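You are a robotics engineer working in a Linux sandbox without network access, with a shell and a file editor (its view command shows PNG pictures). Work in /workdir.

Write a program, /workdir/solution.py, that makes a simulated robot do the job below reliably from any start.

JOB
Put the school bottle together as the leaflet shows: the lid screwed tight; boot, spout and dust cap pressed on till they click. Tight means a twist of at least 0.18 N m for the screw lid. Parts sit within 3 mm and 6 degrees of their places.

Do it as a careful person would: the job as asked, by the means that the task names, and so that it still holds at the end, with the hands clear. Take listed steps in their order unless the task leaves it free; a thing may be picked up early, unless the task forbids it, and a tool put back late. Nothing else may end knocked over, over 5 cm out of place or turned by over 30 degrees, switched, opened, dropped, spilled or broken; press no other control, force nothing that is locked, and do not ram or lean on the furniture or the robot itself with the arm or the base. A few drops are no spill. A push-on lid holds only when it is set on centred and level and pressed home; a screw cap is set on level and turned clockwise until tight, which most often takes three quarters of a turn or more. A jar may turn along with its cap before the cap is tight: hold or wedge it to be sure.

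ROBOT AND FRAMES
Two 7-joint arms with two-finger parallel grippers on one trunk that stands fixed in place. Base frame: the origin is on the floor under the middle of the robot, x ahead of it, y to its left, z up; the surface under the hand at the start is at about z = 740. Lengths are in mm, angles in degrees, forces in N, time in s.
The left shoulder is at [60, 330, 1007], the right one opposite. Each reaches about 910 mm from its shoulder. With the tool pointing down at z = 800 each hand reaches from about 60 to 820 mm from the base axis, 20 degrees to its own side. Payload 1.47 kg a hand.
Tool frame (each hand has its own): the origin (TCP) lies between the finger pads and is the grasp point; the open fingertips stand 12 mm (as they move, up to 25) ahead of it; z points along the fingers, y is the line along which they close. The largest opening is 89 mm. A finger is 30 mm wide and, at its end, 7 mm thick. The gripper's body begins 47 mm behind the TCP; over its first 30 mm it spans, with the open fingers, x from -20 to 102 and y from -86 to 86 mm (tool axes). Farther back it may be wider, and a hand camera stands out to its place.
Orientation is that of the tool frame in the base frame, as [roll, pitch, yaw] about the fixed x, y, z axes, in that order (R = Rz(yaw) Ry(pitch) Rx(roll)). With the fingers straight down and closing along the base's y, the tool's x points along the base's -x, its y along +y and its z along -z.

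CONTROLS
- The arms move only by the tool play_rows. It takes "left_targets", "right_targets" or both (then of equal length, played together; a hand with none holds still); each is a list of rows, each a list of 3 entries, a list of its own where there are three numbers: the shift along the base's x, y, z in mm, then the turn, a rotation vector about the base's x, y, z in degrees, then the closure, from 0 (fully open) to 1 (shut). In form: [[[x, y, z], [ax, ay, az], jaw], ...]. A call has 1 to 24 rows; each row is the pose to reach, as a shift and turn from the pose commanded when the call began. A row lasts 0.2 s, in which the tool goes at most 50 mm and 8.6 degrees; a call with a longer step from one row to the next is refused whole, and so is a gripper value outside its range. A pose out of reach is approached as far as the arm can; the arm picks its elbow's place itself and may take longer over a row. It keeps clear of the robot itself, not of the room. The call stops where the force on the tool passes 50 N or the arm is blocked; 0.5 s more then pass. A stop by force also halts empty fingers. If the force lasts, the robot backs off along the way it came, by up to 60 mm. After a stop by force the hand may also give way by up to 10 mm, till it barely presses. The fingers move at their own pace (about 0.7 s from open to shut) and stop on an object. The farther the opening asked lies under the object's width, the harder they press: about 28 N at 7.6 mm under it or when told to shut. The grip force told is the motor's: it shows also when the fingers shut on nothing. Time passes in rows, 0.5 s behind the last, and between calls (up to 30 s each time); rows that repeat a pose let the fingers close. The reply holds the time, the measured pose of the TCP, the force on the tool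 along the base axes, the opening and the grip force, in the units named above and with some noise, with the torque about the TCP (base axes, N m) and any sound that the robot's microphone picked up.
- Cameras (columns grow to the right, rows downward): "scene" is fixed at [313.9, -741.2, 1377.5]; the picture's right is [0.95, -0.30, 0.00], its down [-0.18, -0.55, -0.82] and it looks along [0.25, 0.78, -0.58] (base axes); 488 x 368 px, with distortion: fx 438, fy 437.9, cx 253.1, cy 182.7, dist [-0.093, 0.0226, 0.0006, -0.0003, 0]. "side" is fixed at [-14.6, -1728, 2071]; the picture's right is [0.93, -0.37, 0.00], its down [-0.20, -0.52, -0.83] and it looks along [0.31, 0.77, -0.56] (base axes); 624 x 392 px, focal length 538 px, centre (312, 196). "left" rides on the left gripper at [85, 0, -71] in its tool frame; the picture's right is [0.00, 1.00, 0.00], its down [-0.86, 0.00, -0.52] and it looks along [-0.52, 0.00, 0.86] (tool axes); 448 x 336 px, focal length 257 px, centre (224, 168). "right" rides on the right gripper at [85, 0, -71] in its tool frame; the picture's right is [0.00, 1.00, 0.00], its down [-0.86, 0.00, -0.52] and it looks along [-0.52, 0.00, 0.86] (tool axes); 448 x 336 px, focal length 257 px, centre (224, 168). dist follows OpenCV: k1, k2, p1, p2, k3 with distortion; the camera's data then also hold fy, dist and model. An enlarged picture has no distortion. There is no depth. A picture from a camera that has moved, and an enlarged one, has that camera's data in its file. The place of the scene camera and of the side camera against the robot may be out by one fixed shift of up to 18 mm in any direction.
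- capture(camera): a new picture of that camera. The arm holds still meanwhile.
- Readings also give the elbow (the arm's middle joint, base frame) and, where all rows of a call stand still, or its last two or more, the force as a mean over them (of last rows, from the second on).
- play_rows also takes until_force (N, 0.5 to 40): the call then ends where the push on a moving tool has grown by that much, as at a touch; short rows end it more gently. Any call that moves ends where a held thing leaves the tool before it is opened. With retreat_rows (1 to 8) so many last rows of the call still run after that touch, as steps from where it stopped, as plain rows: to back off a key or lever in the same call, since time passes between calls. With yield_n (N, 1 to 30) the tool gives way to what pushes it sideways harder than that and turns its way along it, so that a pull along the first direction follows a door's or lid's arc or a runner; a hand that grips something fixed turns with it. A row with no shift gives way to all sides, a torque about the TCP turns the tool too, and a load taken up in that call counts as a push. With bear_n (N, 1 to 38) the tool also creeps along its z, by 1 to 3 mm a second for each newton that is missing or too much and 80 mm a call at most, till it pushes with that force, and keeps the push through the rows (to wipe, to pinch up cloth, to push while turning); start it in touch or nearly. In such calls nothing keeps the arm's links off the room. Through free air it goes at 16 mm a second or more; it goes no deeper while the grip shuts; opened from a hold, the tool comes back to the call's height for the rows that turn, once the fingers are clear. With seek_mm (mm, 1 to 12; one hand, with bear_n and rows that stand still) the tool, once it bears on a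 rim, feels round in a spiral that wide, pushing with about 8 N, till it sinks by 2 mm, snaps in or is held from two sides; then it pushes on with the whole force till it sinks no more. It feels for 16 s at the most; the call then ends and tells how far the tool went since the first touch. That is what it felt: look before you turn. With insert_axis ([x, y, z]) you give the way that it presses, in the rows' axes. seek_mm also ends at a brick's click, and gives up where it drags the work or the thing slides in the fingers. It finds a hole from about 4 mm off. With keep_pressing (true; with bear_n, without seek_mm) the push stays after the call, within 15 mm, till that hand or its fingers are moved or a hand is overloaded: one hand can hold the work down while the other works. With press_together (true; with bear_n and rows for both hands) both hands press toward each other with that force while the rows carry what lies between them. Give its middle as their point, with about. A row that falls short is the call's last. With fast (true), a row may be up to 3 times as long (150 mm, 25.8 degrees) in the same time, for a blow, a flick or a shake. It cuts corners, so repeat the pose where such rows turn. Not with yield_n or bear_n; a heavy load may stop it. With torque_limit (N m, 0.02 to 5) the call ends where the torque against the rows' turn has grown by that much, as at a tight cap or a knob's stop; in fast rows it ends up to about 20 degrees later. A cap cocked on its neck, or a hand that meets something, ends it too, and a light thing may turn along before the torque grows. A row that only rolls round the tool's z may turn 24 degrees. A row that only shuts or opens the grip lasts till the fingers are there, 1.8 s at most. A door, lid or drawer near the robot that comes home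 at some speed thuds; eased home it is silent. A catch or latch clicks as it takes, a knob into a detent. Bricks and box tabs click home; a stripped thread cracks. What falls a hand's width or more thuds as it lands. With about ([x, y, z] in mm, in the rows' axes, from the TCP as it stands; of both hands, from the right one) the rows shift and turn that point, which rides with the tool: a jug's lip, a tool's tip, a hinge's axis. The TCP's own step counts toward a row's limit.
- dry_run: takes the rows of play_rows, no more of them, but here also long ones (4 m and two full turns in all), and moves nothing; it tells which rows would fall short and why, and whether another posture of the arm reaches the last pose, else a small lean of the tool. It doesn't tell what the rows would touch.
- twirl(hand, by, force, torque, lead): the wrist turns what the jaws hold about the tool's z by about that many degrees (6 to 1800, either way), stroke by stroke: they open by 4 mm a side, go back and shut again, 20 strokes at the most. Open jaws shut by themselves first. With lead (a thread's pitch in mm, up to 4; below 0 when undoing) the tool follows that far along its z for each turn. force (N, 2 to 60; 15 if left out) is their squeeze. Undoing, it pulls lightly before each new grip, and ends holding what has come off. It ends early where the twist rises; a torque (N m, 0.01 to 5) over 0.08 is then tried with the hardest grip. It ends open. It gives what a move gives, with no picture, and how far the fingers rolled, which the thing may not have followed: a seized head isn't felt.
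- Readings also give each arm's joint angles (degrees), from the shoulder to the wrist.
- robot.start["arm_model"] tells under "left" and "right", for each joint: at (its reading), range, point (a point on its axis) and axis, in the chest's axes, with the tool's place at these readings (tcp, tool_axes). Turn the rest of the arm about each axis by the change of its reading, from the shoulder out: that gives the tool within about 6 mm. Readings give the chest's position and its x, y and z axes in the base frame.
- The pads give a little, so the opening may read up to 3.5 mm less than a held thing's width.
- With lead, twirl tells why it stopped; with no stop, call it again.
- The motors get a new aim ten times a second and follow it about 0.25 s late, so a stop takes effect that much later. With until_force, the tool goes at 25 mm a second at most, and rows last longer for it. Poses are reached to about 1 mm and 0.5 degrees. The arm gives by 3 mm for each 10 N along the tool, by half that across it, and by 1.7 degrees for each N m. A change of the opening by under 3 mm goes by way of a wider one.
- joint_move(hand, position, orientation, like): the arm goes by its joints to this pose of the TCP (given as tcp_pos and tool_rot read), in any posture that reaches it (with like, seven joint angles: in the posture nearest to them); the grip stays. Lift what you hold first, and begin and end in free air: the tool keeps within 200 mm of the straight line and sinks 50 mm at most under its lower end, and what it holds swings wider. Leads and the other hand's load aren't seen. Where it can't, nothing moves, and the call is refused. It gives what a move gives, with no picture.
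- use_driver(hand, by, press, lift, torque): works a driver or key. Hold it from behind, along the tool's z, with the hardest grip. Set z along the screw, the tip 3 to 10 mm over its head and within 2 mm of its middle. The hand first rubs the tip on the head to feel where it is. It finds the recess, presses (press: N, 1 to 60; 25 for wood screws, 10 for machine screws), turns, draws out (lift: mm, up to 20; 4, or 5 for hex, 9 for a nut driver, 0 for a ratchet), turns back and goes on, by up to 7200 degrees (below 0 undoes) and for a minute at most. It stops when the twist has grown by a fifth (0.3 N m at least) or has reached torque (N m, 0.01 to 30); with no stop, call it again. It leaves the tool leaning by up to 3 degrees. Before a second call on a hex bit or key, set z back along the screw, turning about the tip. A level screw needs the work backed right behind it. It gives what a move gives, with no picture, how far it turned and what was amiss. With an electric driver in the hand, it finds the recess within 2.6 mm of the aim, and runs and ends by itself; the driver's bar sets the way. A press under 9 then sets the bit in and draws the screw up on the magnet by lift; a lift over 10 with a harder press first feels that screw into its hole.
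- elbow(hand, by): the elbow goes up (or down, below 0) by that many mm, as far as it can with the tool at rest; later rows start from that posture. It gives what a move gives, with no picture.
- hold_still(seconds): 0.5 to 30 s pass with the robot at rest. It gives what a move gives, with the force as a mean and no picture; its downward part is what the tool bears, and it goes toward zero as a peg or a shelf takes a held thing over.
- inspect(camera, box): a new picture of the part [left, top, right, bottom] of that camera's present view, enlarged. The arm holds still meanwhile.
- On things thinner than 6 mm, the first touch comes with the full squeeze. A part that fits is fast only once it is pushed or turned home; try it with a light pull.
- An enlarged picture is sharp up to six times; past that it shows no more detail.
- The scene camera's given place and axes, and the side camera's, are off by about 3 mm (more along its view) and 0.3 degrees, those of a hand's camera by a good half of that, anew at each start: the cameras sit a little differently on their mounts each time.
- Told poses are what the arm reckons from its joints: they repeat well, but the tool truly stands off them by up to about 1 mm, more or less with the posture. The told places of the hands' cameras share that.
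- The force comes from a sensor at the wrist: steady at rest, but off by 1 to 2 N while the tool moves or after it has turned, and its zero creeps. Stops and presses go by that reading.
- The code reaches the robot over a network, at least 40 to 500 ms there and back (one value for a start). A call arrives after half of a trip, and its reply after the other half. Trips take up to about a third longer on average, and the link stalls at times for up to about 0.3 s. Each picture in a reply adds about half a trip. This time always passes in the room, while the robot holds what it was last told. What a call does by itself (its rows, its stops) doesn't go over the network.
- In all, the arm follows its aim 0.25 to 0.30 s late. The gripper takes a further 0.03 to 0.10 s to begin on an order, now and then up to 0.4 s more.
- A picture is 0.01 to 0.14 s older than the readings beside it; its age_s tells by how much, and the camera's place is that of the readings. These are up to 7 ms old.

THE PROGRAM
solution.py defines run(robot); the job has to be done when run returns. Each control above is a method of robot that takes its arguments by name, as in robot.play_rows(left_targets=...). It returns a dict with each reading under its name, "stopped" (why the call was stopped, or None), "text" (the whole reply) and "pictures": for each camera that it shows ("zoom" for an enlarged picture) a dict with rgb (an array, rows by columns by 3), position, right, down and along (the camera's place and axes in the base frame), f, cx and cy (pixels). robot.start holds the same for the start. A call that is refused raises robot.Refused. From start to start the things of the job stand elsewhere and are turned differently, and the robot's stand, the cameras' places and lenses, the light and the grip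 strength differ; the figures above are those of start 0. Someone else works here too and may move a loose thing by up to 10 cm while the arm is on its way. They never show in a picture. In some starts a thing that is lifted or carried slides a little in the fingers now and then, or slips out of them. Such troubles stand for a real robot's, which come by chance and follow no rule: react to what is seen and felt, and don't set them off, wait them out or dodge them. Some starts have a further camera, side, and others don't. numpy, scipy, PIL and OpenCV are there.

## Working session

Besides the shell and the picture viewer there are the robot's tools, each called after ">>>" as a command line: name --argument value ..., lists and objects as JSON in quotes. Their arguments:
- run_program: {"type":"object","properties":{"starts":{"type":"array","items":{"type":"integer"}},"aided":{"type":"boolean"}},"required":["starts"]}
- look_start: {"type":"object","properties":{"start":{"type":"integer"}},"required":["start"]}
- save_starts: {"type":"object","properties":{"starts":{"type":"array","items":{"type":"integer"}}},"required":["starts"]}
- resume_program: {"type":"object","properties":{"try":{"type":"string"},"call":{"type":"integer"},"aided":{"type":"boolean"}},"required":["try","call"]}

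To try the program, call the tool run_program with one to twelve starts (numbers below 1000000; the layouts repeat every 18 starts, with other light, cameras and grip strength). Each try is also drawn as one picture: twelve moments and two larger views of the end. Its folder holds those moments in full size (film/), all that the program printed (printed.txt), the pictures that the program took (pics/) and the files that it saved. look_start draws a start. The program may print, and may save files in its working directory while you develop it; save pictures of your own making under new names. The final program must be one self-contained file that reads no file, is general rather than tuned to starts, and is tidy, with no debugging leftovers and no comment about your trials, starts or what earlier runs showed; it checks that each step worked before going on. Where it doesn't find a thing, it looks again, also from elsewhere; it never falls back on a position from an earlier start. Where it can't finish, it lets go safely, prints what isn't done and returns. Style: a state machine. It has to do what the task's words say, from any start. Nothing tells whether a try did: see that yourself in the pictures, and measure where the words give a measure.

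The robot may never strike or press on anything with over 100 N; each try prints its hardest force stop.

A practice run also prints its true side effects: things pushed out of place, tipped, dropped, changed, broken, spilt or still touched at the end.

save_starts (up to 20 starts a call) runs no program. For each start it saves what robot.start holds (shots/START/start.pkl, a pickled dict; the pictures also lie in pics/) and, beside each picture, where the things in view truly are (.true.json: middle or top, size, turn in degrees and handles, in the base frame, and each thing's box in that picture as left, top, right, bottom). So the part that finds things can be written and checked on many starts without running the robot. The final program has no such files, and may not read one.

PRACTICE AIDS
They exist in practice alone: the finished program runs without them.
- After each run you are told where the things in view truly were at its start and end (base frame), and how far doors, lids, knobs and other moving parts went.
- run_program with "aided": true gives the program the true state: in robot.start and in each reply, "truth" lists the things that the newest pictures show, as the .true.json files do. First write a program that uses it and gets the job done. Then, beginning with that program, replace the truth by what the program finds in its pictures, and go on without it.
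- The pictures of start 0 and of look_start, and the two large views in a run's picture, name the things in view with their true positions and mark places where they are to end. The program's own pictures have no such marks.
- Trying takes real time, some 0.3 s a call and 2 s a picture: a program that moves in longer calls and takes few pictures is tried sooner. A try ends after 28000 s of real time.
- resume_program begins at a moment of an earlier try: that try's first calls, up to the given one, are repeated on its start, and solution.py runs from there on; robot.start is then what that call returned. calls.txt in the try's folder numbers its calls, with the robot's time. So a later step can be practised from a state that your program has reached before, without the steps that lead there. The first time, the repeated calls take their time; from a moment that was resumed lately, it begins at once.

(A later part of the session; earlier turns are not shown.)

```bash
cd /workdir && cat src/20_vision.py src/30_hand.py
```

```text
# ---------------------------------------------------------------- pictures

class View:
    """One picture with its camera. mount corrects the told camera: a shift and a turn in its own axes."""

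    def __init__(self, picture, tint=None, mount=np.zeros(6)):
        self.rgb = np.asarray(picture["rgb"], np.float32)
        self.size = np.array(self.rgb.shape[1::-1])
        self.focal = picture["f"]
        self.centre = np.array([picture["cx"], picture["cy"]]) - 0.5
        self.told_position = np.asarray(picture["position"], float)
        self.told_axes = np.column_stack([picture[k] for k in ("right", "down", "along")])
        self.hidden = np.zeros(self.rgb.shape[:2], np.uint8)
        self.maps = {}
        self.remount(mount)
        self.tint = self.table_tint() if tint is None else tint

    def remount(self, mount):
        self.position = self.told_position + self.told_axes @ mount[:3]
        self.axes = self.told_axes @ turned(mount[3:])

    def project(self, points):
        local = (points - self.position) @ self.axes
        return self.centre + self.focal * local[..., :2] / np.maximum(local[..., 2:], 5.0)

    def on_level(self, pixels, z):
        """Where the pixels' rays meet the level z."""
        xy = (np.asarray(pixels, float) - self.centre) / self.focal
        rays = xy @ self.axes[:, :2].T + self.axes[:, 2]
        return self.position + rays * (z - self.position[2]) / np.minimum(rays[..., 2:], -1e-3)

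    def scale(self, point):
        """Pixels to the mm at a point."""
        return self.focal / max((point - self.position) @ self.axes[:, 2], 5.0)

    def shows(self, pixels, margin=2):
        inside = np.all((pixels >= margin) & (pixels <= self.size - 1 - margin), axis=-1)
        return inside & (sample(self.hidden, pixels, order=0) == 0)

    def hull_mask(self, clouds):
        """The pixels that the convex hulls of some clouds of points cover."""
        mask = np.zeros(self.rgb.shape[:2], np.uint8)
        for cloud in clouds:
            pixels = np.clip(self.project(cloud.reshape(-1, 3)), -2000, 2000)
            cv2.fillConvexPoly(mask, cv2.convexHull(np.round(pixels * 8).astype(np.int32)), 1, shift=3)
        return mask

    @cached_property
    def logs(self):
        """log(red / green), log(blue / green) and log(green) of each pixel."""
        logs = np.log(cv2.GaussianBlur(self.rgb, (0, 0), 0.9) + 8)
        return np.dstack([logs[..., 0] - logs[..., 1], logs[..., 2] - logs[..., 1], logs[..., 1]])

    def table_tint(self):
        """The usual colour of the table ahead of the robot, in this camera."""
        grid = np.mgrid[430:720:6, -200:150:6, TABLE_Z:TABLE_Z + 1].reshape(3, -1).T
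        pixels = self.project(grid)
        columns, rows = np.round(pixels[self.shows(pixels)]).astype(int).T
        return np.median(self.logs[rows, columns] if len(rows) > 50 else self.logs.reshape(-1, 3), axis=0)

    def likeness(self, colour):
        """How much each pixel has that colour, from 0 to 1."""
        if colour not in self.maps:
            red, blue, light = np.moveaxis(self.logs - self.tint.astype(np.float32), -1, 0)
            strength = np.hypot(red, blue)
            off_hue = np.abs(wrap(np.degrees(np.arctan2(blue, red)) - colour.hue))
            like = np.clip(strength / colour.strength, 0, 1) * np.clip(3.5 - 3 * off_hue / colour.spread, 0, 1)
            if colour is WHITE:
                like = self.whiteness(red, blue, light)
            self.maps[colour] = like.astype(np.float32)
        return self.maps[colour]

    def whiteness(self, red, blue, light):
        """White differs little from the pale table, so it is judged against what lies around it."""
        plain = (np.hypot(red - 0.06, blue + 0.06) < 0.26) & (light > -0.8)
        cell = int(np.clip(9 * self.scale(self.on_level(self.size / 2, TABLE_Z)), 3, 40))

        def above_surroundings(channel):
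            filled = np.where(plain, channel, np.median(channel[plain]) if plain.any() else 0.0)
            coarse = ndimage.percentile_filter(filled[cell // 2::cell, cell // 2::cell], 40, 11, mode="reflect")
            return channel - cv2.resize(coarse, channel.shape[::-1])

        warmer, brighter = above_surroundings((red - blue) / 2), above_surroundings(light)
        return plain * np.clip(warmer / 0.11 + np.maximum(brighter, 0) / 0.5, 0, 1)


def sample(image, pixels, order=1):
    return ndimage.map_coordinates(image, [pixels[..., 1], pixels[..., 0]], order=order, mode="nearest")


def circles(piece, pose, count=72):
    """Points on a piece's circles: circle by point by xyz."""
    first, second = across(pose.axis)
    around = np.linspace(0, 2 * np.pi, count, endpoint=False)
    spokes = np.outer(np.cos(around), first) + np.outer(np.sin(around), second)
    return np.array([pose.point(z) + r * spokes for r, z in piece])


def silhouette(view, shape, pose):
    mask = view.hull_mask(circles(piece, pose) for piece in shape.pieces)
    if shape.bore:
        low, high = (view.hull_mask([rim]) for rim in circles(drum(shape.bore, 0, shape.height), pose))
        mask &= 1 - (low & high)
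    return mask & (1 - view.hull_mask(circles(piece, pose) for piece in shape.bare))


def outline(view, shape, pose):
    """Points of the part that lie on its visible outline, with the outline's outward normals in the picture."""
    points, tangents = [], []
    to_camera = view.position - pose.foot
    rise = to_camera @ pose.axis
    aside = to_camera - rise * pose.axis
    for piece in shape.pieces:
        for circle in piece:
            rim = circles([circle], pose, int(np.clip(5 * circle[0], 24, 120)))[0]
            points.append(rim)
            tangents.append(np.cross(pose.axis, rim - pose.foot))
        for (r0, z0), (r1, z1) in zip(piece, piece[1:]):
            facing = (r0 + (r1 - r0) * (rise - z0) / (z1 - z0)) / max(length(aside), 1e-6)
            if abs(facing) < 1:
                share = np.linspace(0, 1, int(np.clip((z1 - z0) / 1.3, 1, 40)) + 2)[1:-1, None]
                for side in (-1, 1):
                    spoke = facing * unit(aside) + side * np.sqrt(1 - facing ** 2) * np.cross(pose.axis, unit(aside))
                    low, high = pose.point(z0) + r0 * spoke, pose.point(z1) + r1 * spoke
                    points.append(low + share * (high - low))
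                    tangents.append(np.tile(high - low, (len(share), 1)))
    points, tangents = np.vstack(points), unit(np.vstack(tangents))
    pixels = view.project(points)
    normals = unit(view.project(points + 0.1 * tangents) - pixels)[:, ::-1] * [1, -1]
    mask = silhouette(view, shape, pose).astype(np.float32)
    fall = sample(mask, pixels - 1.5 * normals) - sample(mask, pixels + 1.5 * normals)
    keep = (np.abs(fall) > 0.6) & view.shows(pixels, 4)
    return points[keep], (normals * np.sign(fall)[:, None])[keep]


def find_edges(view, colour, pixels, normals, reach):
    """How far along each normal the colour ends, and whether it does so clearly."""
    steps = np.arange(-reach - 4, reach + 4.1, 0.5)
    tracks = pixels[:, None] + steps[:, None] * normals[:, None]
    like = sample(view.likeness(colour), tracks)
    fall = ndimage.correlate1d(like, np.r_[np.ones(6), 0, 0, 0, -np.ones(6)] / 6, axis=1, mode="nearest")
    best = np.argmax(fall * (np.abs(steps) <= reach) * (1 - 0.3 * (steps / reach) ** 2), axis=1)
    rows = np.arange(len(pixels))
    clear = (fall[rows, best] > 0.25) & view.shows(tracks[rows, best])
    rgb = np.stack([sample(view.rgb[..., k], tracks) for k in range(3)], axis=-1)
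    slope = length(ndimage.gaussian_filter1d(rgb, 1.6, axis=1, order=1))
    peak = np.clip(np.argmax(slope * (np.abs(steps - steps[best, None]) <= 1.5), axis=1), 1, len(steps) - 2)
    before, top, after = (slope[rows, peak + k] for k in (-1, 0, 1))
    between = np.clip(0.5 * (after - before) / np.maximum(2 * top - before - after, 1e-6), -1, 1)
    return steps[peak] + 0.5 * between, clear


@dataclass
class Fit:
    pose: Pose
    values: np.ndarray
    quality: float  # the share of the visible outline that was found in its place
    count: int  # outline points in view


def fit_outline(views, shape, pose_of, spreads, reaches=(30, 20, 12, 7, 4, 3, 3), prepare=None):
    """Finds the values for which pose_of(values) puts the part's outline on its edges in all views.

    spreads tells how far each value is expected to stray from zero. prepare(values), if given,
    is called before the views are used, so that values may also belong to the cameras.
    """
    spreads = np.asarray(spreads, float)
    values = np.zeros(len(spreads))

    def posed(trial):
        if prepare:
            prepare(trial)
        return pose_of(trial)

    quality, count = 0.0, 0
    for reach in reaches:
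        pose, matches, count = posed(values), [], 0
        for view in views:
            points, normals = outline(view, shape, pose)
            count += len(points)
            if len(points):
                pixels = view.project(points)
                offsets, clear = find_edges(view, shape.colour, pixels, normals, reach)
                edges = pixels + offsets[:, None] * normals
                matches.append((view, points[clear] - pose.foot, normals[clear], edges[clear]))
        if sum(len(match[1]) for match in matches) < 12:
            return Fit(pose, values, 0.0, count)

        def misses(trial):
            new = posed(trial)
            rotation = turned(swing(pose.axis, new.axis))
            return np.concatenate([np.sum((view.project(new.foot + arms @ rotation.T) - edges) * normals, axis=1)
                                   for view, arms, normals, edges in matches])

        miss = misses(values)
        slopes = np.column_stack([(misses(values + step) - miss) / 0.01 for step in 0.01 * np.eye(len(values))])
        change = np.zeros(len(values))
        for width in (1.0, 0.5, 0.3, 0.2, 0.2):
            weights = 0.1 / (1 + ((miss + slopes @ change) / (width * reach + 0.3)) ** 2) ** 2
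            normal = slopes.T @ (slopes * weights[:, None]) + np.diag(spreads ** -2.0)
            change = -np.linalg.solve(normal, slopes.T @ (weights * miss) + values / spreads ** 2)
        values = values + change
        quality = np.sum(np.abs(misses(values)) < 1.6) / count
    return Fit(posed(values), values, quality, count)


def loosened(pose, pivot, frame=np.eye(3)):
    """pose_of for three shifts along a frame's axes and three turns about them, around a height on the part."""
    middle = pose.point(pivot)

    def pose_of(values):
        rotation = turned(frame @ values[3:6])
        return pose.moved(rotation, middle - rotation @ middle + frame @ values[:3])

    return pose_of


def refit(views, shape, pose, doubt=8.0):
    """Fits a part that rests on something level: free to shift, and to turn if it lies on its side."""
    spreads = (doubt, doubt, 0.3, 0.05, 0.05, 0.05) if pose.tilt < 2 else (doubt, doubt, 3, 5, 5, 10)
    fit = fit_outline(views, shape, loosened(pose, shape.middle), spreads)
    if shape is RING:
        fit.pose = replace(fit.pose, loop=loop_direction(views[-1], fit.pose))
    return fit


def loop_direction(view, pose):
    """Which way the carry ring's loop points; the old direction stays where none shows."""
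    around = circles([(radius, RING.middle) for radius in range(33, 56)], pose, 180)
    pixels = view.project(around)
    weights = (sample(view.likeness(RED), pixels) > 0.5) & view.shows(pixels)
    if weights.sum() < 60 and pose.loop is not None:
        return pose.loop
    strongest = np.argmax(ndimage.gaussian_filter1d(weights.sum(axis=0).astype(float), 12, mode="wrap"))
    return unit(around[0, strongest] - pose.point(RING.middle))


def guesses(view, shape, allowed):
    """Rough poses that would explain the patches of the part's colour: a list for each patch, the best first."""
    like = view.likeness(shape.colour) * (1 - view.hidden)
    gap = 13 if shape is BOTTLE else 1  # the bottle's print cuts its colour in two
    patches = cv2.morphologyEx((like > 0.5).astype(np.uint8), cv2.MORPH_CLOSE, np.ones((gap, gap), np.uint8))
    count, labels, stats, centres = cv2.connectedComponentsWithStats(patches)
    found = []
    for label in range(1, count):
        spot = view.on_level(centres[label], TABLE_Z + min(shape.middle, 40))
        size = stats[label, 2:4].max() / view.scale(spot)
        if stats[label, 4] < 20 or not 0.7 * shape.span < size < 4 * shape.span or not allowed(spot):
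            continue
        patch, scored = (labels == label).astype(np.float32), []
        for tilt, raised in shape.rests:
            axes = turned(tilt * bearing(np.arange(0, 360, 10 if tilt else 360))) @ UP
            scored.append(max((overlap(view, shape, patch, centres[label], axis, raised) for axis in axes),
                              key=lambda pair: pair[0]))
        best = max(score for score, _ in scored)
        if best > 0.35:
            found.append((best, [pose for score, pose in scored if score > best - 0.2]))
    return [poses for _, poses in sorted(found, key=lambda pair: -pair[0])]


def overlap(view, shape, patch, centre, axis, raised):
    """Slides the part, resting with that axis, onto a patch; gives the share of overlap and the pose."""
    level = shape.resting(np.zeros(3), axis, raised).point(shape.middle)[2]
    whole = replace(shape, pieces=shape.pieces + shape.bare, bare=())
    mask = silhouette(view, whole, shape.resting(view.on_level(centre, level), axis, raised))
    left, top, width, height = cv2.boundingRect(mask)
    slide = 25
    window = np.pad(patch, slide)[top:top + height + 2 * slide, left:left + width + 2 * slide]
    stencil = mask[top:top + max(height, 1), left:left + max(width, 1)].astype(np.float32)
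    _, common, _, corner = cv2.minMaxLoc(cv2.GaussianBlur(cv2.matchTemplate(window, stencil, cv2.TM_CCORR), (3, 3), 0.5))
    pose = shape.resting(view.on_level(centre + corner - slide, level), axis, raised)
    return common / (stencil.sum() + patch.sum() - common), pose


# ---------------------------------------------------------------- the hand and the arm's reach

IMPOSSIBLE = 1000.0  # the cost of a pose that will not do
FULL_OPENING = 88.8
UPPER_ARM, FOREARM, FOREARM_KINK = 297.7, 351.2, 12.75
WRIST_OFFSET, WRIST_TO_TCP = 76.0, 247.0
CAMERA_PLACE = np.array([85.0, 0.0, -71.0])
CAMERA_AXES = np.array([[0.0, -0.8555, -0.5178], [1.0, 0.0, 0.0], [0.0, -0.5178, 0.8555]])
CAMERA_FOCAL, CAMERA_SIZE = 257.0, np.array([448, 336])


def fingertip(opening):
    """How far the fingertips stand ahead of the TCP; they swing on links as they close."""
    return 12.3 + 55 * (np.cos(np.arcsin(opening / 110 - 0.155)) - 0.76)


def hand_boxes(opening):
    """Boxes in the tool frame that hold the hand, the two fingertips first: box by axis by (low, high)."""
    half, tip = opening / 2, fingertip(opening)
    finger = [((-15, 15), (half, half + 8), (tip - 18, tip)),
              ((-16, 16), (half, half + 14), (tip - 42, tip - 18)),
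              ((-16, 16), (half - 4, half + 26), (tip - 58, tip - 42)),
              ((-18, 18), (0, half + 43), (-90, tip - 58))]
    fingers = [box for x, y, z in finger for box in ((x, y, z), (x, (-y[1], -y[0]), z))]
    body = [((-25, 25), (-56, 56), (-90, -47)), ((-39, 39), (-56, 56), (-150, -90)),
            ((-63, -30), (-23, 23), (-137, -85)), ((-48, 48), (-48, 48), (-295, -150))]
    camera = [((68, 113), (-16, 16), (-103, -62)), ((30, 90), (-7, 7), (-150, -85))]
    return np.array(fingers + body + camera, float)


def corners(boxes):
    return np.array([list(itertools.product(*box)) for box in boxes])


@dataclass(frozen=True)
class Tool:
    """A pose of a tool frame, or a whole array of them."""
    position: np.ndarray
    rotation: np.ndarray

    def __getitem__(self, index):
        return Tool(self.position[index], self.rotation[index])

    @property
    def x(self):
        return self.rotation[..., 0]

    @property
    def z(self):
        return self.rotation[..., 2]

    def shifted(self, shift):
        return Tool(self.position + shift, self.rotation)

    def outward(self, points):
        """Points of the tool frame in the base frame."""
        return points @ np.swapaxes(self.rotation, -1, -2) + self.position[..., None, :]

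    def inward(self, points):
        return (points - self.position[..., None, :]) @ self.rotation

    def carried(self, pose):
        """A part's pose in the base frame, from its pose in the tool frame."""
        return pose.moved(self.rotation, self.position)

    def relative(self, pose):
        return pose.moved(self.rotation.T, -self.rotation.T @ self.position)

    def backed(self, distance):
        return self.shifted(-distance * self.z)

    def holding(self, in_hand, pose):
        """The nearest pose of the tool that has a part, held as in_hand, at that pose."""
        rotation = turned(swing(self.rotation @ in_hand.axis, pose.axis)) @ self.rotation
        return Tool(pose.foot - rotation @ in_hand.foot, rotation)


def posture(shoulder, tool):
    """The arm with its elbow up: the reach it has to spare, the wrist's bend and the last joint's twist."""
    forearm = unit(tool.position - WRIST_TO_TCP * tool.z - shoulder)
    for _ in range(6):
        offset = unit(rejected(forearm, tool.z))
        wrist = tool.position - WRIST_TO_TCP * tool.z - WRIST_OFFSET * offset - shoulder
        far = length(wrist)
        at_wrist = np.arccos(np.clip((FOREARM ** 2 + far ** 2 - UPPER_ARM ** 2) / (2 * FOREARM * far), -1, 1))
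        slope = np.arcsin(wrist[..., 2] / far) - at_wrist - np.radians(FOREARM_KINK)
        forearm = bearing(heading(wrist)) * np.cos(slope)[..., None] + UP * np.sin(slope)[..., None]
    twist = np.degrees(np.arctan2(dot(np.cross(tool.x, offset), tool.z), dot(tool.x, offset)))
    return UPPER_ARM + FOREARM - far, angle_between(forearm, tool.z), twist


def shortfall(value, easy, least):
    """A cost: nothing from easy upward, 4 at the least that will do, and prohibitive below that."""
    return 4 * (np.maximum(easy - value, 0) / (easy - least)) ** 2 + IMPOSSIBLE * (value < least)


def strain(shoulder, tool):
    spare, bend, twist = posture(shoulder, tool)
    return shortfall(spare, 40, 8) + shortfall(bend, 45, 22) + shortfall(-np.abs(twist), -135, -166)


def path_between(start, end, extra_turns=0, stride=40.0):
    """Poses at even steps: the tool's z swings the short way while the tool rolls about it."""
    sway = swing(start.z, end.z)
    roll = rotvec_of((turned(sway) @ start.rotation).T @ end.rotation)[2] + 360 * extra_turns
    count = int(max(length(end.position - start.position) / stride, np.hypot(length(sway), roll) / 8)) + 1
    share = np.arange(1, count + 1)[:, None] / count
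    return Tool(start.position + share * (end.position - start.position),
                turned(share * sway) @ start.rotation @ turned(share * roll * UP))
```

```bash
cd /workdir && cat src/40_arm.py src/50_scene.py
```

```text
# ---------------------------------------------------------------- driving the arms

class Setback(Exception):
    """Something did not go as planned."""


class Link:
    """Makes the calls to the robot and keeps its newest readings and the sounds that it heard."""

    def __init__(self, robot):
        self.robot = robot
        self.readings = dict(robot.start)
        self.sounds = ""

    def call(self, control, **arguments):
        try:
            reply = getattr(self.robot, control)(**arguments)
        except self.robot.Refused as refusal:
            raise Setback(f"{control} was refused: {refusal}") from refusal
        self.readings.update(reply)
        self.sounds += "".join(line for line in reply["text"].splitlines() if line.startswith("heard"))
        return reply

    def heard_click(self):
        return "snap" in self.sounds or "click" in self.sounds


class Arm:
    def __init__(self, link, side):
        self.link, self.side = link, side
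        self.sign = 1 if side == "left" else -1
        start = link.readings
        self.shoulder = start["chest position"] + np.dot(start["arm_model"][side]["point"][0], start["chest axes"])
        self.aim = self.tool  # the pose last commanded; under load the tool stands off it
        self.closure = float(np.clip(1 - self.opening / FULL_OPENING, 0, 1))
        self.mount, self.tint, self.calibrated = np.zeros(6), None, False
        self.held, self.in_hand = None, None  # the part in the fingers, and its pose in the tool frame

    def reading(self, name):
        return np.array(self.link.readings[f"{self.side}_{name}"], float)

    @property
    def tool(self):
        return Tool(self.reading("tcp_pos"),
                    Rotation.from_euler("xyz", self.reading("tool_rot"), degrees=True).as_matrix())

    @property
    def opening(self):
        return float(self.reading("width"))

    @property
    def twist(self):
        return self.sign * self.reading("joint angles")[6]

    def grips(self, width):
        return -4 < self.opening - width < 2.5 and self.reading("grip_force") > 5

    def play(self, path, **options):
        rows = [[(position - self.aim.position).tolist(), rotvec_of(rotation @ self.aim.rotation.T).tolist(),
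                 self.closure] for position, rotation in zip(path.position, path.rotation)]
        reply = self.link.call("play_rows", **{f"{self.side}_targets": rows}, **options)
        fell_short = bool(reply["stopped"]) or "out of reach" in reply["text"]
        self.aim = self.tool if fell_short else path[-1]
        if reply["stopped"]:
            raise Setback(reply["stopped"])
        return not fell_short

    def route(self, start, goal, stride=40.0):
        """The straight path that rolls the tool the way round which the last joint allows."""
        def worst_twist(path):
            return np.abs(np.unwrap(np.r_[self.twist, posture(self.shoulder, path)[2]], period=360)[1:]).max()

        return min((path_between(start, goal, turns, stride) for turns in (0, -1, 1)), key=worst_twist)

    def move(self, goal, stride=40.0, **options):
        for _ in range(6):
            path = self.route(self.aim, goal, stride)
            if self.play(path[:21], **options) and len(path.position) <= 21:
                return
        raise Setback(f"the {self.side} hand does not reach where it should")

    def nudge(self, goal, lowering=None):
        """Takes out a good half of what the tool is off its goal; with lowering, it goes down by that instead."""
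        shift = 0.55 * (goal.position - self.tool.position)
        if lowering is not None:
            shift[2] = -lowering
        turn = turned(0.55 * rotvec_of(goal.rotation @ self.tool.rotation.T))
        self.move(Tool(self.aim.position + shift, turn @ self.aim.rotation))

    def settle(self, goal):
        for _ in range(4):
            if length(goal.position - self.tool.position) < 0.5:
                return
            self.nudge(goal)
        if length(goal.position - self.tool.position) > 3:
            raise Setback(f"the {self.side} hand stays off its aim")

    def eased(self, tool):
        """The pose itself, or leaning outward just enough to come within reach."""
        outward = bearing(heading(tool.position - self.shoulder))
        for lean in range(0, 37, 4):
            leaning = Tool(tool.position, turned(lean * np.cross(outward, UP)) @ tool.rotation)
            if posture(self.shoulder, leaning)[0] > 18:
                break
        return leaning

    def travel(self, goal, ceiling):
        """Up, across with hand and load above the ceiling, and down."""
        start = self.aim = self.tool
        points = corners(hand_boxes(self.opening)).reshape(-1, 3)
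        if self.held:
            points = np.vstack([points, surface(self.held, self.in_hand)])
        rotations = np.vstack([self.route(start, goal).rotation, [start.rotation]])
        level = ceiling + 20 - np.min(rotations[:, 2] @ points.T)
        for end in (start, goal):
            if end.position[2] < level - 6:
                self.move(self.eased(Tool(at_height(end.position, level), end.rotation)))
        self.move(goal)

    def open(self, opening):
        self.closure = float(np.clip(1 - opening / FULL_OPENING, 0, 1))
        self.move(self.aim)

    def release(self, opening, distance):
        """Takes the load off, opens and backs away."""
        self.move(self.tool)
        self.held = self.in_hand = None
        self.open(opening)
        self.move(self.aim.backed(distance), stride=15)

    def look(self, point=None, span=None, at_load=False):
        """A picture of the hand's camera, enlarged on a ball if one is given."""
        if point is None:
            picture = self.link.call("capture", camera=self.side)["pictures"][self.side]
        else:
            local = (self.tool.inward(point)[0] - CAMERA_PLACE) @ CAMERA_AXES
            depth = max(local[2], 30)
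            half = CAMERA_SIZE / 2 * np.clip(2 * CAMERA_FOCAL * span / depth / CAMERA_SIZE[1], 0.2, 1)
            middle = np.clip(CAMERA_SIZE / 2 + CAMERA_FOCAL * local[:2] / depth, half, CAMERA_SIZE - half)
            box = np.round(np.r_[middle - half, middle + half]).astype(int).tolist()
            picture = self.link.call("inspect", camera=self.side, box=box)["pictures"]["zoom"]
        view = View(picture, self.tint, self.mount)
        self.tint = view.tint
        screens = list(corners(hand_boxes(self.opening)[:6] + [-1.5, 1.5]))
        if self.held and not at_load:
            screens += clouds(self.held, self.in_hand)
        view.hidden = view.hull_mask(self.tool.outward(screen) for screen in screens)
        return view

    def look_at(self, shape, pose, margin=10, **options):
        return self.look(pose.point(shape.middle), (LOOP_REACH if shape is RING else shape.span) + margin, **options)


# ---------------------------------------------------------------- what stands where

LOOP_REACH = 55.0
STANDOFF = 70.0  # the hand lines up this far from a grip and goes straight in from there
MAP = np.moveaxis(np.mgrid[260:900:5, -460:465:5, TABLE_Z:TABLE_Z + 1], 0, -1)[:, :, 0]


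def clouds(shape, pose):
    """Points on each convex piece of a part."""
    found = []
    for piece in shape.pieces + shape.bare:
        radii, heights = np.transpose(piece)
        levels = np.linspace(heights[0], heights[-1], int(np.ptp(heights) / 10) + 2)
        rings = zip(np.interp(levels, heights, radii), levels)
        found.append(circles(rings, pose, int(radii.max()) + 2).reshape(-1, 3))
    if pose.loop is not None:
        grid = np.mgrid[27:LOOP_REACH + 1:7, -14:15:7, 0:9:8].reshape(3, -1).T
        found.append(pose.foot + grid @ [pose.loop, np.cross(pose.axis, pose.loop), pose.axis])
    return found


def surface(shape, pose):
    return np.vstack(clouds(shape, pose))


class Scene:
    def __init__(self):
        self.loose = {}  # the parts that lie about, with their poses
        self.fitted = {}  # the parts of the stack, from the boot up
        self.site = None  # where the stack's axis meets the table
        self.stand = np.zeros((0, 3))
        self.seen_as_table = np.zeros(MAP.shape[:2], bool)
        self.wall_foot, self.wall_normal = np.array([900.0, 0, TABLE_Z]), np.array([-1.0, 0, 0])

    def note_table(self, view):
        """Maps the bare table; where it ends at the back, the leaflet leans away from the robot."""
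        pixels = view.project(MAP)
        red, blue, light = (sample(view.logs[..., k], pixels) - view.tint[k] for k in range(3))
        bare = (np.hypot(red, blue) < 0.09) & (light > -0.7) & view.shows(pixels)
        self.seen_as_table |= ndimage.binary_opening(bare, np.ones((4, 4)))
        middle = np.abs(MAP[0, :, 1]) <= 130
        ys, ends = MAP[0, middle, 1], np.max(MAP[:, middle, 0] * self.seen_as_table[:, middle], axis=0)
        usual = np.abs(ends - np.sort(ends)[len(ends) // 2]) < 30
        if usual.sum() > 20:
            slope, foot = np.polyfit(ys[usual], ends[usual], 1)
            self.wall_foot, self.wall_normal = np.array([foot, 0, TABLE_Z]), unit([-1, slope, 0.4])

    def table_margin(self, points):
        """How far the points lie inside the table's edge; below 0 they lie outside."""
        table = ndimage.binary_fill_holes(ndimage.binary_closing(np.pad(self.seen_as_table, 12), np.ones((9, 9))))
        depth = ndimage.distance_transform_edt(table) - ndimage.distance_transform_edt(~table)
        return 5 * sample(depth, ((np.atleast_2d(points) - MAP[0, 0]) / 5 + 12)[:, 1::-1])

    def note_part(self, shape, pose):
        """The two rings on their pegs also tell where the drying stand's plate and post are."""
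        self.loose[shape] = pose
        rings = [self.loose[ring].foot for ring in (RING, SEAL) if ring in self.loose]
        if len(rings) == 2 and all(abs(foot[2] - TABLE_Z - ON_PEG) < 3 for foot in rings) \
                and abs(length(rings[1] - rings[0]) - 76) < 10:
            ahead, origin = bearing(heading(rings[1] - rings[0])), at_height(rings[1], TABLE_Z)
            plate = np.mgrid[-110:101:10, -35:36:10, 8:9].reshape(3, -1).T @ [ahead, np.cross(UP, ahead), UP]
            post = circles([(11, z) for z in range(10, 61, 10)], Pose(80 * ahead, UP), 10)
            peg = circles([(19, 28)], Pose(-76 * ahead, UP), 16)
            self.stand = origin + np.vstack([plate, post.reshape(-1, 3), peg[0]])

    def could_be_at(self, shape, spot):
        on_stand = len(self.stand) and length(self.stand[:, :2] - spot[:2]).min() < 8
        in_front = dot(spot - self.wall_foot, self.wall_normal) > 0
        return in_front and self.table_margin(spot)[0] > -70 and not (shape is SPOUT and on_stand)

    def move_site(self, point):
        shift = at_height(point, TABLE_Z) - self.site
        self.site = self.site + shift
        self.fitted = {shape: pose.shifted(shift) for shape, pose in self.fitted.items()}

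    def seated(self, height, loop=None):
        return Pose(self.site + height * UP, UP, loop)

    @property
    def stack_top(self):
        return max([TABLE_Z] + [pose.foot[2] + shape.height for shape, pose in self.fitted.items()])

    def obstacles(self, *but):
        parts = {**self.loose, **self.fitted}
        return np.vstack([self.stand] + [surface(shape, pose) for shape, pose in parts.items() if shape not in but])

    @property
    def ceiling(self):
        return np.max(self.obstacles()[:, 2], initial=TABLE_Z + 60)

    def clearance(self, tools, opening, obstacles):
        """The least gap between the hand and the obstacles, the table or the leaflet, for an array of poses."""
        boxes = hand_boxes(opening)
        points = tools.outward(corners(boxes).reshape(-1, 3))
        over_table = points[..., 2] - TABLE_Z + 15 * (np.arange(points.shape[1]) < 16)  # fingertips may go low
        gap = np.minimum(over_table, dot(points - self.wall_foot, self.wall_normal)).min(axis=1)
        local = tools.inward(obstacles).astype(np.float32)
        for low, high in np.swapaxes(boxes, 1, 2).astype(np.float32):
            outside = np.maximum(np.maximum(low - local, local - high), 0)
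            gap = np.minimum(gap, np.sqrt(np.einsum("npk,npk->np", outside, outside).min(axis=1, initial=1e6)))
        return gap
```

```bash
cd /workdir && cat src/60_plan.py
```

```text
# ---------------------------------------------------------------- choosing poses

@dataclass(frozen=True)
class Choice:
    cost: float
    arm: Arm
    tool: Tool


def best_of(choices, what):
    best = min(choices, key=lambda choice: choice.cost)
    if best.cost >= IMPOSSIBLE:
        raise Setback(f"no hand finds room or reach {what}")
    return best


def cheapest(scene, arm, tools, costs, opening, obstacles, standoff=0.0, twist=None):
    """Of some poses, the one that best joins its own cost, an easy posture and room on the way in."""
    wanted = arm.twist if twist is None else twist
    costs = costs + strain(arm.shoulder, tools) + 0.2 * strain(arm.shoulder, tools.backed(standoff))
    costs = costs + np.abs(posture(arm.shoulder, tools)[2] - wanted) * (0.002 if twist is None else 0.1)
    order, best = np.argsort(costs), Choice(IMPOSSIBLE, arm, tools[0])
    for batch in np.array_split(order, len(order) // 12 + 1):
        if costs[batch[0]] >= best.cost:
            break
        gap = np.min([scene.clearance(tools[batch].backed(back), opening, obstacles)
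                      for back in np.arange(0, standoff + 1, 35)], axis=0)
        total = costs[batch] + 2 * shortfall(gap, 28, 3)
        if total.min() < best.cost:
            best = Choice(total.min(), arm, tools[batch[np.argmin(total)]])
    return best


YAWS = turned(np.outer(np.arange(0, 360, 10), UP))


def grips_around(pose, width, low, pitch):
    """Tool poses all round a part's axis, with the fingers closing across it and reaching down to a height on it."""
    spokes = circles([(1, 0)], Pose(np.zeros(3), pose.axis), 36)[0]
    sin, cos = np.sin(np.radians(pitch)), np.cos(np.radians(pitch))
    x, z = cos * spokes - sin * pose.axis, -cos * pose.axis - sin * spokes
    between_pads = pose.point(low + 10 * cos + 15 * abs(sin))
    return Tool(between_pads - (fingertip(width) - 10) * z, np.stack([x, np.cross(z, x), z], axis=-1))


def choose_placing(scene, arm, step, in_hand):
    seat = scene.seated(step.seat)
    level = Tool(np.zeros(3), TOOL_DOWN).holding(in_hand, seat).rotation
    tools = Tool(seat.foot - YAWS @ level @ in_hand.foot, YAWS @ level)
    costs = strain(arm.shoulder, tools.shifted(UP * (scene.stack_top + 20 - seat.foot[2])))
    costs = costs + 2 * (1 + arm.sign * tools.z[:, 1]) * length(tools.z[:, :2])  # a level hand comes from its own side
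    if in_hand.loop is not None:
        costs = costs + np.abs(tools.rotation @ in_hand.loop)[:, 1]  # and must not meet the loop there
    return cheapest(scene, arm, tools, costs, step.opening, scene.obstacles(step.part, *scene.fitted))


def choose_grip(scene, arms, step):
    """The hand and grip that do best at picking the part up and at setting it on; the first hand is preferred."""
    pose, choices = scene.loose[step.part], []
    obstacles = scene.obstacles(step.part)
    if pose.loop is not None:
        obstacles = np.vstack([obstacles, clouds(step.part, pose)[-1]])
    for arm, pitch in itertools.product(arms, step.pitches):
        tools = grips_around(pose, step.width, step.grip_low, pitch)
        costs = ((pitch - step.pitches[0]) / (14 if pose.tilt > 45 else 7)) ** 2 + 8 * tools.rotation[:, 2, 1] ** 2
        grip = cheapest(scene, arm, tools, costs + 0.7 * arms.index(arm), step.opening, obstacles, STANDOFF)
        if grip.cost < min([IMPOSSIBLE] + [choice.cost for choice in choices]):
            grip = replace(grip, cost=grip.cost + choose_placing(scene, arm, step, grip.tool.relative(pose)).cost)
        choices.append(grip)
    return best_of(choices, f"for the {step.part.name}")


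def choose_hold(scene, arms):
    """A grip on the standing bottle from the side, with the camera below, that leaves the lid to the other hand."""
    choices = []
    for arm, (pitch, low) in itertools.product(arms, ((65, 60), (65, 68), (70, 72))):
        tools = grips_around(scene.fitted[BOTTLE], STEP_OF[BOTTLE].width, low, pitch)
        aside = angle_between(rejected(tools.z, UP), bearing(-70 * arm.sign))
        costs = shortfall(-aside, -15, -62)
        choices.append(cheapest(scene, arm, tools, costs, FULL_OPENING, scene.obstacles(BOTTLE), 1.5 * STANDOFF))
    return best_of(choices, "to steady the bottle")


def choose_vantage(scene, arm, point, distance, aside, twist=None):
    """A pose from which the camera has the point that far ahead of the TCP and aside toward itself, or farther."""
    outward = bearing(heading(point - arm.shoulder))
    leans, extras, yaws = np.mgrid[0:31:10, 0:151:30, :len(YAWS)].reshape(3, -1)
    rotations = turned(np.outer(leans, np.cross(outward, UP))) @ YAWS[yaws] @ TOOL_DOWN
    tools = Tool(point - aside * rotations[..., 0] - (distance + extras)[:, None] * rotations[..., 2], rotations)
    return cheapest(scene, arm, tools, (leans / 10) ** 2 + extras / 30, arm.opening, scene.obstacles(), twist=twist)


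def choose_site(scene, arms):
    """Where to build: on the table, in reach of both hands, and leaving them room at the other parts."""
    spots = np.vstack([at_height(scene.loose[BOOT].foot, TABLE_Z), MAP[24:80:2, 56:130:2].reshape(-1, 3)])
    costs = 3.0 * (np.arange(len(spots)) > 0) + shortfall(scene.table_margin(spots), 70, 38)
    costs += (spots[:, 1] / 200) ** 2
    for arm in arms:
        costs += shortfall(posture(arm.shoulder, Tool(spots + 260 * UP, TOOL_DOWN))[0], 70, 12)
    costs += shortfall(length(spots[:, None, :2] - scene.obstacles(BOOT)[:, :2]).min(axis=1), 70, 40)
    for shape, pose in scene.loose.items():
        if shape is not BOOT:
            room = 150 if shape is STRAW else 130
            costs += shortfall(length(spots[:, :2] - pose.point(STEP_OF[shape].grip_low)[:2]), room, room - 42)
    return spots[np.argmin(costs)]
```

```bash
cd /workdir && cat src/70_job.py; cat dev/harness.py; cat tools/build.sh
```

```text
# ---------------------------------------------------------------- the job

class State(Enum):
    SURVEY = auto()
    CALIBRATE = auto()
    PLAN = auto()
    APPROACH = auto()
    GRASP = auto()
    CARRY = auto()
    SET_ON = auto()
    CHECK = auto()
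    STEADY = auto()
    SCREW = auto()
    RECOVER = auto()
    GIVE_UP = auto()
    FINISH = auto()
    END = auto()


STATIONS = (("left", 520, 230), ("right", 520, -270), ("left", 420, 110), ("right", 600, -150),
            ("left", 620, 330), ("right", 420, -380))
STATION_HEIGHT = 1100.0
GOOD_FIT = 0.5
MOST_SETBACKS = 8  # at one step


class Job:
    def __init__(self, robot):
        self.link = Link(robot)
        self.arms = {side: Arm(self.link, side) for side in ("left", "right")}
        self.arm = self.arms["left"]  # the arm at work
        self.holder = None  # the arm that steadies the bottle
        self.scene = Scene()
        self.grip = None  # where the tool takes the part
        self.clicked = set()
        self.lid_tight = False
        self.finished = 0  # steps that are done and checked
        self.setbacks = 0

    def run(self):
        state = State.SURVEY
        while state is not State.END:
            try:
                state = getattr(self, state.name.lower())()
            except Setback as setback:
                print(f"{state.name}: {setback}")
                self.setbacks += 1
                if state in (State.GIVE_UP, State.FINISH):
                    state = State.END
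                else:
                    state = State.RECOVER if self.setbacks <= MOST_SETBACKS else State.GIVE_UP
        missing = ", ".join(step.part.name for step in STEPS[self.finished:])
        print(f"Not done: {missing}." if missing else "The bottle is put together.")

    @property
    def step(self):
        return STEPS[self.finished]

    # ------------------------------------------------------------ states

    def survey(self):
        """Looks over the table from one place after another until all loose parts are found."""
        scene = self.scene
        held = [arm.held for arm in self.arms.values()]
        missing = [step.part for step in STEPS[self.finished:] if step.part not in held]
        for number, (side, x, y) in enumerate(STATIONS):
            if number >= 2 and not missing:
                break
            arm = self.take_turn(self.arms[side])
            arm.travel(Tool(np.array([x, y, STATION_HEIGHT]), turned(90 * arm.sign * UP) @ TOOL_DOWN), scene.ceiling)
            if not arm.held:
                arm.open(FULL_OPENING)
            view = arm.look()
            scene.note_table(view)
            for shape in list(missing):
                pose = self.spot(view, shape)
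                if pose:
                    scene.note_part(shape, pose)
                    missing.remove(shape)
        if missing:
            raise Setback("not found: " + ", ".join(shape.name for shape in missing))
        return State.PLAN if all(arm.calibrated for arm in self.arms.values()) else State.CALIBRATE

    def calibrate(self):
        """Finds how each camera sits on its hand, from views of one part from all sides."""
        for arm in (self.arm, self.other(self.arm)):
            if not arm.calibrated:
                self.take_turn(arm)
                arm.mount, arm.calibrated = self.measure_mount(), True
        return State.SURVEY

    def plan(self):
        scene = self.scene
        if self.finished == len(STEPS):
            return State.FINISH
        for arm in self.arms.values():
            if arm.held:
                self.take_turn(arm)
                return State.CARRY
        if self.step.part is BOOT:
            scene.site = choose_site(scene, self.arms.values())
            if length(scene.site - scene.loose[BOOT].foot) < 3:
                scene.fitted[BOOT] = scene.loose.pop(BOOT)
                return self.advance()
        choice = choose_grip(scene, [self.arm, self.other(self.arm)], self.step)
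        self.take_turn(choice.arm)
        self.grip = choice.tool
        return State.APPROACH

    def approach(self):
        """Lines up over the part and measures it from there."""
        arm, part = self.arm, self.step.part
        arm.open(self.step.opening)
        arm.travel(arm.eased(self.grip.backed(STANDOFF)), self.scene.ceiling)
        expected = self.scene.loose[part]
        pose = self.measure(part, expected)
        if pose is None:
            raise Setback(f"the {part.name} is no longer where it was")
        grip = self.grip.holding(self.grip.relative(expected), pose)
        self.scene.note_part(part, pose)
        if length(grip.position - self.grip.position) > 8:
            return State.PLAN
        self.grip = grip
        return State.GRASP

    def grasp(self):
        arm, step, part = self.arm, self.step, self.step.part
        arm.move(self.grip.backed(STANDOFF - 8))
        arm.move(self.grip, stride=5, until_force=8)
        arm.settle(self.grip)
        pose = self.measure(part, self.scene.loose[part], doubt=2)
        if pose is None or length(pose.point(step.grip_low) - self.scene.loose[part].point(step.grip_low)) > 4:
            raise Setback(f"the {part.name} is not between the fingers")
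        arm.open(0)
        if not arm.grips(step.width):
            raise Setback(f"the fingers stopped at {arm.opening:.0f} mm, which is not the {part.name}'s width")
        seen = arm.tool.relative(pose)
        arm.held, arm.in_hand = part, replace(seen, foot=seen.foot * [1, 0, 1], axis=unit(seen.axis * [1, 0, 1]))
        del self.scene.loose[part]
        arm.move(arm.aim.shifted(30 * UP), stride=6)
        return State.CARRY

    def carry(self):
        """Brings the part beside the top of the stack, where the camera has both in view."""
        arm, step, scene = self.arm, self.step, self.scene
        self.placing = choose_placing(scene, arm, step, arm.in_hand).tool
        if step.part is STRAW:
            beside = choose_vantage(scene, arm, at_height(scene.site, scene.stack_top), 75, 45).tool
        else:
            beside = self.over_stack().shifted(-50 * self.placing.x)
        arm.travel(arm.eased(beside), scene.ceiling)
        self.measure_load()
        if step.mark:
            self.measure_site()
        return State.SET_ON

    def set_on(self):
        """Lowers the part in small steps until it is felt to sit, or heard to click."""
        arm, step, scene = self.arm, self.step, self.scene
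        self.placing = self.placing.holding(arm.in_hand, scene.seated(step.seat))
        entry = self.over_stack(6)
        if length(arm.tool.position - entry.position) > 90 or angle_between(arm.tool.z, entry.z) > 15:
            arm.travel(self.over_stack(), scene.ceiling)
        else:
            arm.move(self.over_stack())
        arm.move(entry)
        arm.settle(entry)
        unloaded = arm.reading("contact_force")[2]
        self.link.sounds = ""
        while True:
            gap = arm.tool.position[2] - self.placing.position[2]
            push = arm.reading("contact_force")[2] - unloaded
            if push > step.push or gap < -6 or (gap > 3.5 and push > 7) or self.link.heard_click():
                break
            entering = arm.tool.position[2] > entry.position[2] - 14
            arm.nudge(self.placing, lowering=2.0 if entering else np.clip(gap - 14, 1.5, 15))
        if self.link.heard_click():
            self.clicked.add(step.part)
        elif gap > 3.5:
            raise Setback(f"the {step.part.name} stops {gap:.0f} mm above its place")
        scene.fitted[step.part] = scene.seated(step.seat, arm.tool.carried(arm.in_hand).loop)
        arm.release(step.opening, STANDOFF)
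        return State.CHECK

    def check(self):
        """Looks from two places whether the part sits where it belongs."""
        arm, step, scene = self.arm, self.step, self.scene
        shape = {BOTTLE: MOUTH, STRAW: FLANGE}.get(step.part, step.part)
        expected = scene.fitted[step.part]
        views = []
        for aside in (0, 70):
            self.go(choose_vantage(scene, arm, at_height(scene.site, scene.stack_top), 50, aside).tool)
            views.append(arm.look_at(shape, expected))
        fit = fit_outline(views, shape, loosened(expected, shape.middle), (4, 4, 4, 4, 4, 0.01))
        off = fit.pose.point(shape.middle) - expected.point(shape.middle)
        if fit.quality < GOOD_FIT or abs(off[2]) > 2.5 or fit.pose.tilt > 5:
            raise Setback(f"the {step.part.name} is not seen in its place")
        scene.move_site(fit.pose.point(shape.middle))
        if step.part is RING:
            scene.fitted[RING] = replace(scene.fitted[RING], loop=loop_direction(views[-1], fit.pose))
        if step.clicks and step.part not in self.clicked:
            raise Setback(f"the {step.part.name} has not clicked")
        if step.part is LID and not self.lid_tight:
            return State.STEADY
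        return self.advance()

    def steady(self):
        """One hand takes the bottle from the side, so that it cannot turn along with the lid."""
        choice = choose_hold(self.scene, self.arms.values())
        arm = self.take_turn(choice.arm)
        arm.open(FULL_OPENING)
        arm.travel(choice.tool.backed(1.5 * STANDOFF), self.scene.ceiling)
        pose = self.measure(BOTTLE, self.scene.fitted[BOTTLE], least=0.3)
        if pose is None or length(pose.foot - self.scene.fitted[BOTTLE].foot) > 8:
            raise Setback("the bottle is no longer where it was")
        self.holder = arm
        arm.move(choice.tool, stride=5, until_force=8)
        arm.settle(choice.tool)
        arm.open(0)
        if not arm.grips(STEP_OF[BOTTLE].width):
            raise Setback("the steadying hand has not got the bottle")
        self.arm = self.other(arm)
        return State.SCREW

    def screw(self):
        arm, scene, step = self.arm, self.scene, self.step
        tools = grips_around(scene.fitted[LID], step.width, step.grip_low, 0)
        grip = cheapest(scene, arm, tools, 0.0, step.opening, scene.obstacles(*scene.fitted), twist=60).tool
        arm.open(step.opening)
        arm.travel(grip.backed(STANDOFF), scene.ceiling + 40)
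        pose = self.measure(LID, scene.fitted[LID])
        if pose is None:
            raise Setback("the lid is not seen on the bottle")
        grip = grip.shifted(at_height(pose.foot - scene.site, 0))
        scene.move_site(pose.foot)
        arm.move(grip, stride=5, until_force=8)
        arm.settle(grip)
        for _ in range(3):
            reply = self.link.call("twirl", hand=arm.side, by=720, force=15, torque=TIGHTENING_TORQUE, lead=THREAD_PITCH)
            if reply["stopped"]:
                break
        arm.aim = arm.tool
        torque = self.try_lid()
        arm.release(step.opening, STANDOFF)
        self.let_bottle_go()
        if torque < PROOF_TORQUE:
            raise Setback(f"the lid holds only {torque:.2f} N m")
        print(f"The lid holds {torque:.2f} N m.")
        self.lid_tight = True
        scene.fitted[LID] = scene.seated(LID_TIGHT_SEAT)
        return State.CHECK

    def recover(self):
        arm = self.arm
        arm.aim = arm.tool
        if arm.held and arm.grips(STEP_OF[arm.held].width):
            pass
        else:
            arm.release(min(max(arm.opening + 10, self.step.opening), FULL_OPENING), STANDOFF)
        if self.holder:
            self.let_bottle_go()
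        self.scene.fitted.pop(self.step.part, None)
        return State.SURVEY

    def give_up(self):
        return State.FINISH

    def finish(self):
        for arm in (self.arm, self.other(self.arm)):
            self.park(arm)
        return State.END

    # ------------------------------------------------------------ what the states share

    def advance(self):
        self.finished += 1
        self.setbacks = 0
        return State.PLAN

    def other(self, arm):
        return self.arms["right" if arm.side == "left" else "left"]

    def park(self, arm):
        place = np.array([300.0, 470.0 * arm.sign, 1080.0])
        if length(arm.tool.position - place) > 60:
            yaw = heading(place - arm.shoulder) + np.clip(arm.twist, -100, 100)
            arm.travel(Tool(place, turned(yaw * UP) @ TOOL_DOWN), self.scene.ceiling)

    def take_turn(self, arm):
        """Only one arm is over the table at a time."""
        self.park(self.other(arm))
        self.arm = arm
        return arm

    def go(self, goal):
        """Moves the empty hand: straight where that is short and clear, else over the top."""
        arm = self.arm
        path = arm.route(arm.tool, goal, stride=15)
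        if length(goal.position - arm.tool.position) < 170 \
                and self.scene.clearance(path, arm.opening, self.scene.obstacles()).min() > 12:
            arm.move(goal)
        else:
            arm.travel(goal, self.scene.ceiling)

    def over_stack(self, gap=20):
        top = self.scene.stack_top if self.step.mark else TABLE_Z
        return self.placing.shifted(UP * (top + gap - TABLE_Z - self.step.seat))

    def spot(self, view, shape):
        """The pose of a part that is somewhere in a wide view, proved in an enlarged picture."""
        def allowed(spot):
            return length((spot - view.position)[:2]) < 520 and self.scene.could_be_at(shape, spot)

        for poses in guesses(view, shape, allowed)[:3]:
            close = self.arm.look_at(shape, poses[0], margin=20)
            fit = max((refit([close], shape, pose) for pose in poses), key=lambda fit: fit.quality)
            if fit.quality > GOOD_FIT:
                return fit.pose
        return None

    def measure(self, shape, expected, doubt=8.0, least=GOOD_FIT):
        fit = refit([self.arm.look_at(shape, expected)], shape, expected, doubt)
        return fit.pose if fit.quality > least else None

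    def measure_site(self):
        mark, owner = self.step.mark
        pose = self.measure(mark, self.scene.fitted[owner])
        if pose is None:
            raise Setback(f"the {mark.name} is no longer where it was")
        self.scene.move_site(pose.point(mark.middle))

    def measure_load(self):
        """Follows a part that has slid or turned between the pads."""
        arm, step = self.arm, self.step
        if not arm.grips(step.width):
            raise Setback(f"the {step.part.name} has slipped out")
        tool = arm.tool
        expected = tool.carried(arm.in_hand)
        view = arm.look_at(step.part, expected, at_load=True)
        fit = fit_outline([view], step.part, loosened(expected, step.grip_low, tool.rotation), (3, 0.5, 3, 0.5, 3, 0.5))

    def measure_mount(self):
        arm, scene = self.arm, self.scene
        first = 115 if arm.twist > 0 else -115
        stances = ((170, 40, first), (80, 10, first), (80, 10, 0), (80, 10, -first), (215, -20, -first))
        tours = {shape: [choose_vantage(scene, arm, scene.loose[shape].point(shape.middle), *stance)
                         for stance in stances] for shape in (LID, CAP, BOOT, SEAL)}
        shape = min(tours, key=lambda shape: sum(choice.cost for choice in tours[shape]))
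        views = []
        for choice in tours[shape]:
            self.go(choice.tool)
            views.append(arm.look_at(shape, scene.loose[shape]))
            fit = refit(views[-1:], shape, scene.loose[shape])
            if fit.quality < GOOD_FIT:
                raise Setback(f"the {shape.name} is no longer where it was")

        def remount(values):
            for view in views:
                view.remount(values[6:])

        fit = fit_outline(views, shape, loosened(scene.loose[shape], 0), (8, 8, 0.3, 0.05, 0.05, 0.05, 2, 2, 3, 0.2, 0.2, 0.3),
                          prepare=remount)
        if fit.quality < GOOD_FIT:
            raise Setback(f"the views of the {shape.name} do not agree")
        return fit.values[6:]


def run(robot):
    Job(robot).run()


# ======== development harness
import pickle as _pk, time as _tm, traceback as _tb
np.set_printoptions(precision=1, suppress=True, linewidth=220)
_LOG = []; _FITS = []; _T = {}; _N = [0, 0]; _SEEN = {}
_NAMES = {'boot': 'bottle boot', 'lid': 'screw lid', 'spout': 'drinking spout', 'straw': 'drinking straw', 'bottle': 'school bottle', "bottle's mouth": 'school bottle', "straw's flange": 'drinking straw'}
def _log(*a): _LOG.append(' '.join(str(x) for x in a))
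_call0 = Link.call
def _call(self, control, **kw):
    r = _call0(self, control, **kw); _N[0] += 1
    if control in ('capture', 'inspect'):
        _N[1] += 1
        for p in r['pictures'].values(): p['n'] = _N[0]
        for t in r.get('truth', ()):
            if 'centre' not in t: continue
            _T[t['name']] = t
        return r
    side = kw.get('hand') or ('left' if 'left_targets' in kw else 'right')
    extra = [x[:200] for x in r['text'].split('\n') if not x.startswith(('left_', 'left j', 'right_', 'right j', 'chest', 'clock'))]
    _log(f"    #{_N[0]} t{r['clock']} {side[0]} {control[:5]}{len(kw.get(side + '_targets', ()))}", r[side + '_tcp_pos'], r[side + '_tool_rot'], 'w', r[side + '_width'], 'g', r[side + '_grip_force'], 'F', r[side + '_contact_force'], 'Tz', r[side + '_ft_torque'][2], 'q', [int(q) for q in r[side + '_joint angles']], *(['!!'] + extra if extra else []))
    return r
Link.call = _call
_view0 = View.__init__
def _view(self, picture, *a):
    _view0(self, picture, *a); self.picture = picture
View.__init__ = _view
_fit0 = fit_outline
def fit_outline(views, shape, pose_of, spreads, *a, **kw):
    f = _fit0(views, shape, pose_of, spreads, *a, **kw); t = _T.get(_NAMES.get(shape.name, shape.name)); err = ''
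    if t:
        full = {MOUTH: BOTTLE, FLANGE: STRAW}.get(shape, shape); c = np.array(t['centre'])
        if shape is RING: c = c - 14 * bearing(t['yaw'])
        err = f"err {f.pose.point(full.middle) - c} true tilt {t['tilt']}"
    _log(f"  fit{len(_FITS)} #{_N[0]} {shape.name} q{f.quality:.2f} n{f.count} at {f.pose.point(shape.middle)} tilt {f.pose.tilt:.1f} d {f.values}", err)
    _FITS.append(([(v.picture, v.tint, v.position, v.axes, np.packbits(v.hidden)) for v in views], shape.name, vars(pose_of(np.zeros(len(spreads)))), vars(f.pose), spreads, f.quality, t))
    return f
def _wrap(name):
    f0 = getattr(Job, name)
    def f(self):
        _log(name.upper(), STEPS[min(self.finished, 7)].part.name, self.arm.side, f"#{_N[0]} t{self.link.readings['clock']}")
        try: return f0(self)
        except Setback as e: _log('SETBACK', e); raise
    setattr(Job, name, f)
for _s in State:
    if _s is not State.END: _wrap(_s.name.lower())
def run(robot):
    try: Job(robot).run()
    except Exception: print(_tb.format_exc()[-700:])
    open('log.txt', 'w').write('\n'.join(_LOG) + '\n'); _pk.dump(_FITS, open('fits.pkl', 'wb'))
#!/bin/bash
cd /workdir; if [ "$1" = final ]; then cat src/*.py > solution.py; else cat src/*.py dev/harness.py $@ > solution.py; fi; python3 -c "import ast;ast.parse(open('solution.py').read())" && wc -l solution.py
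```

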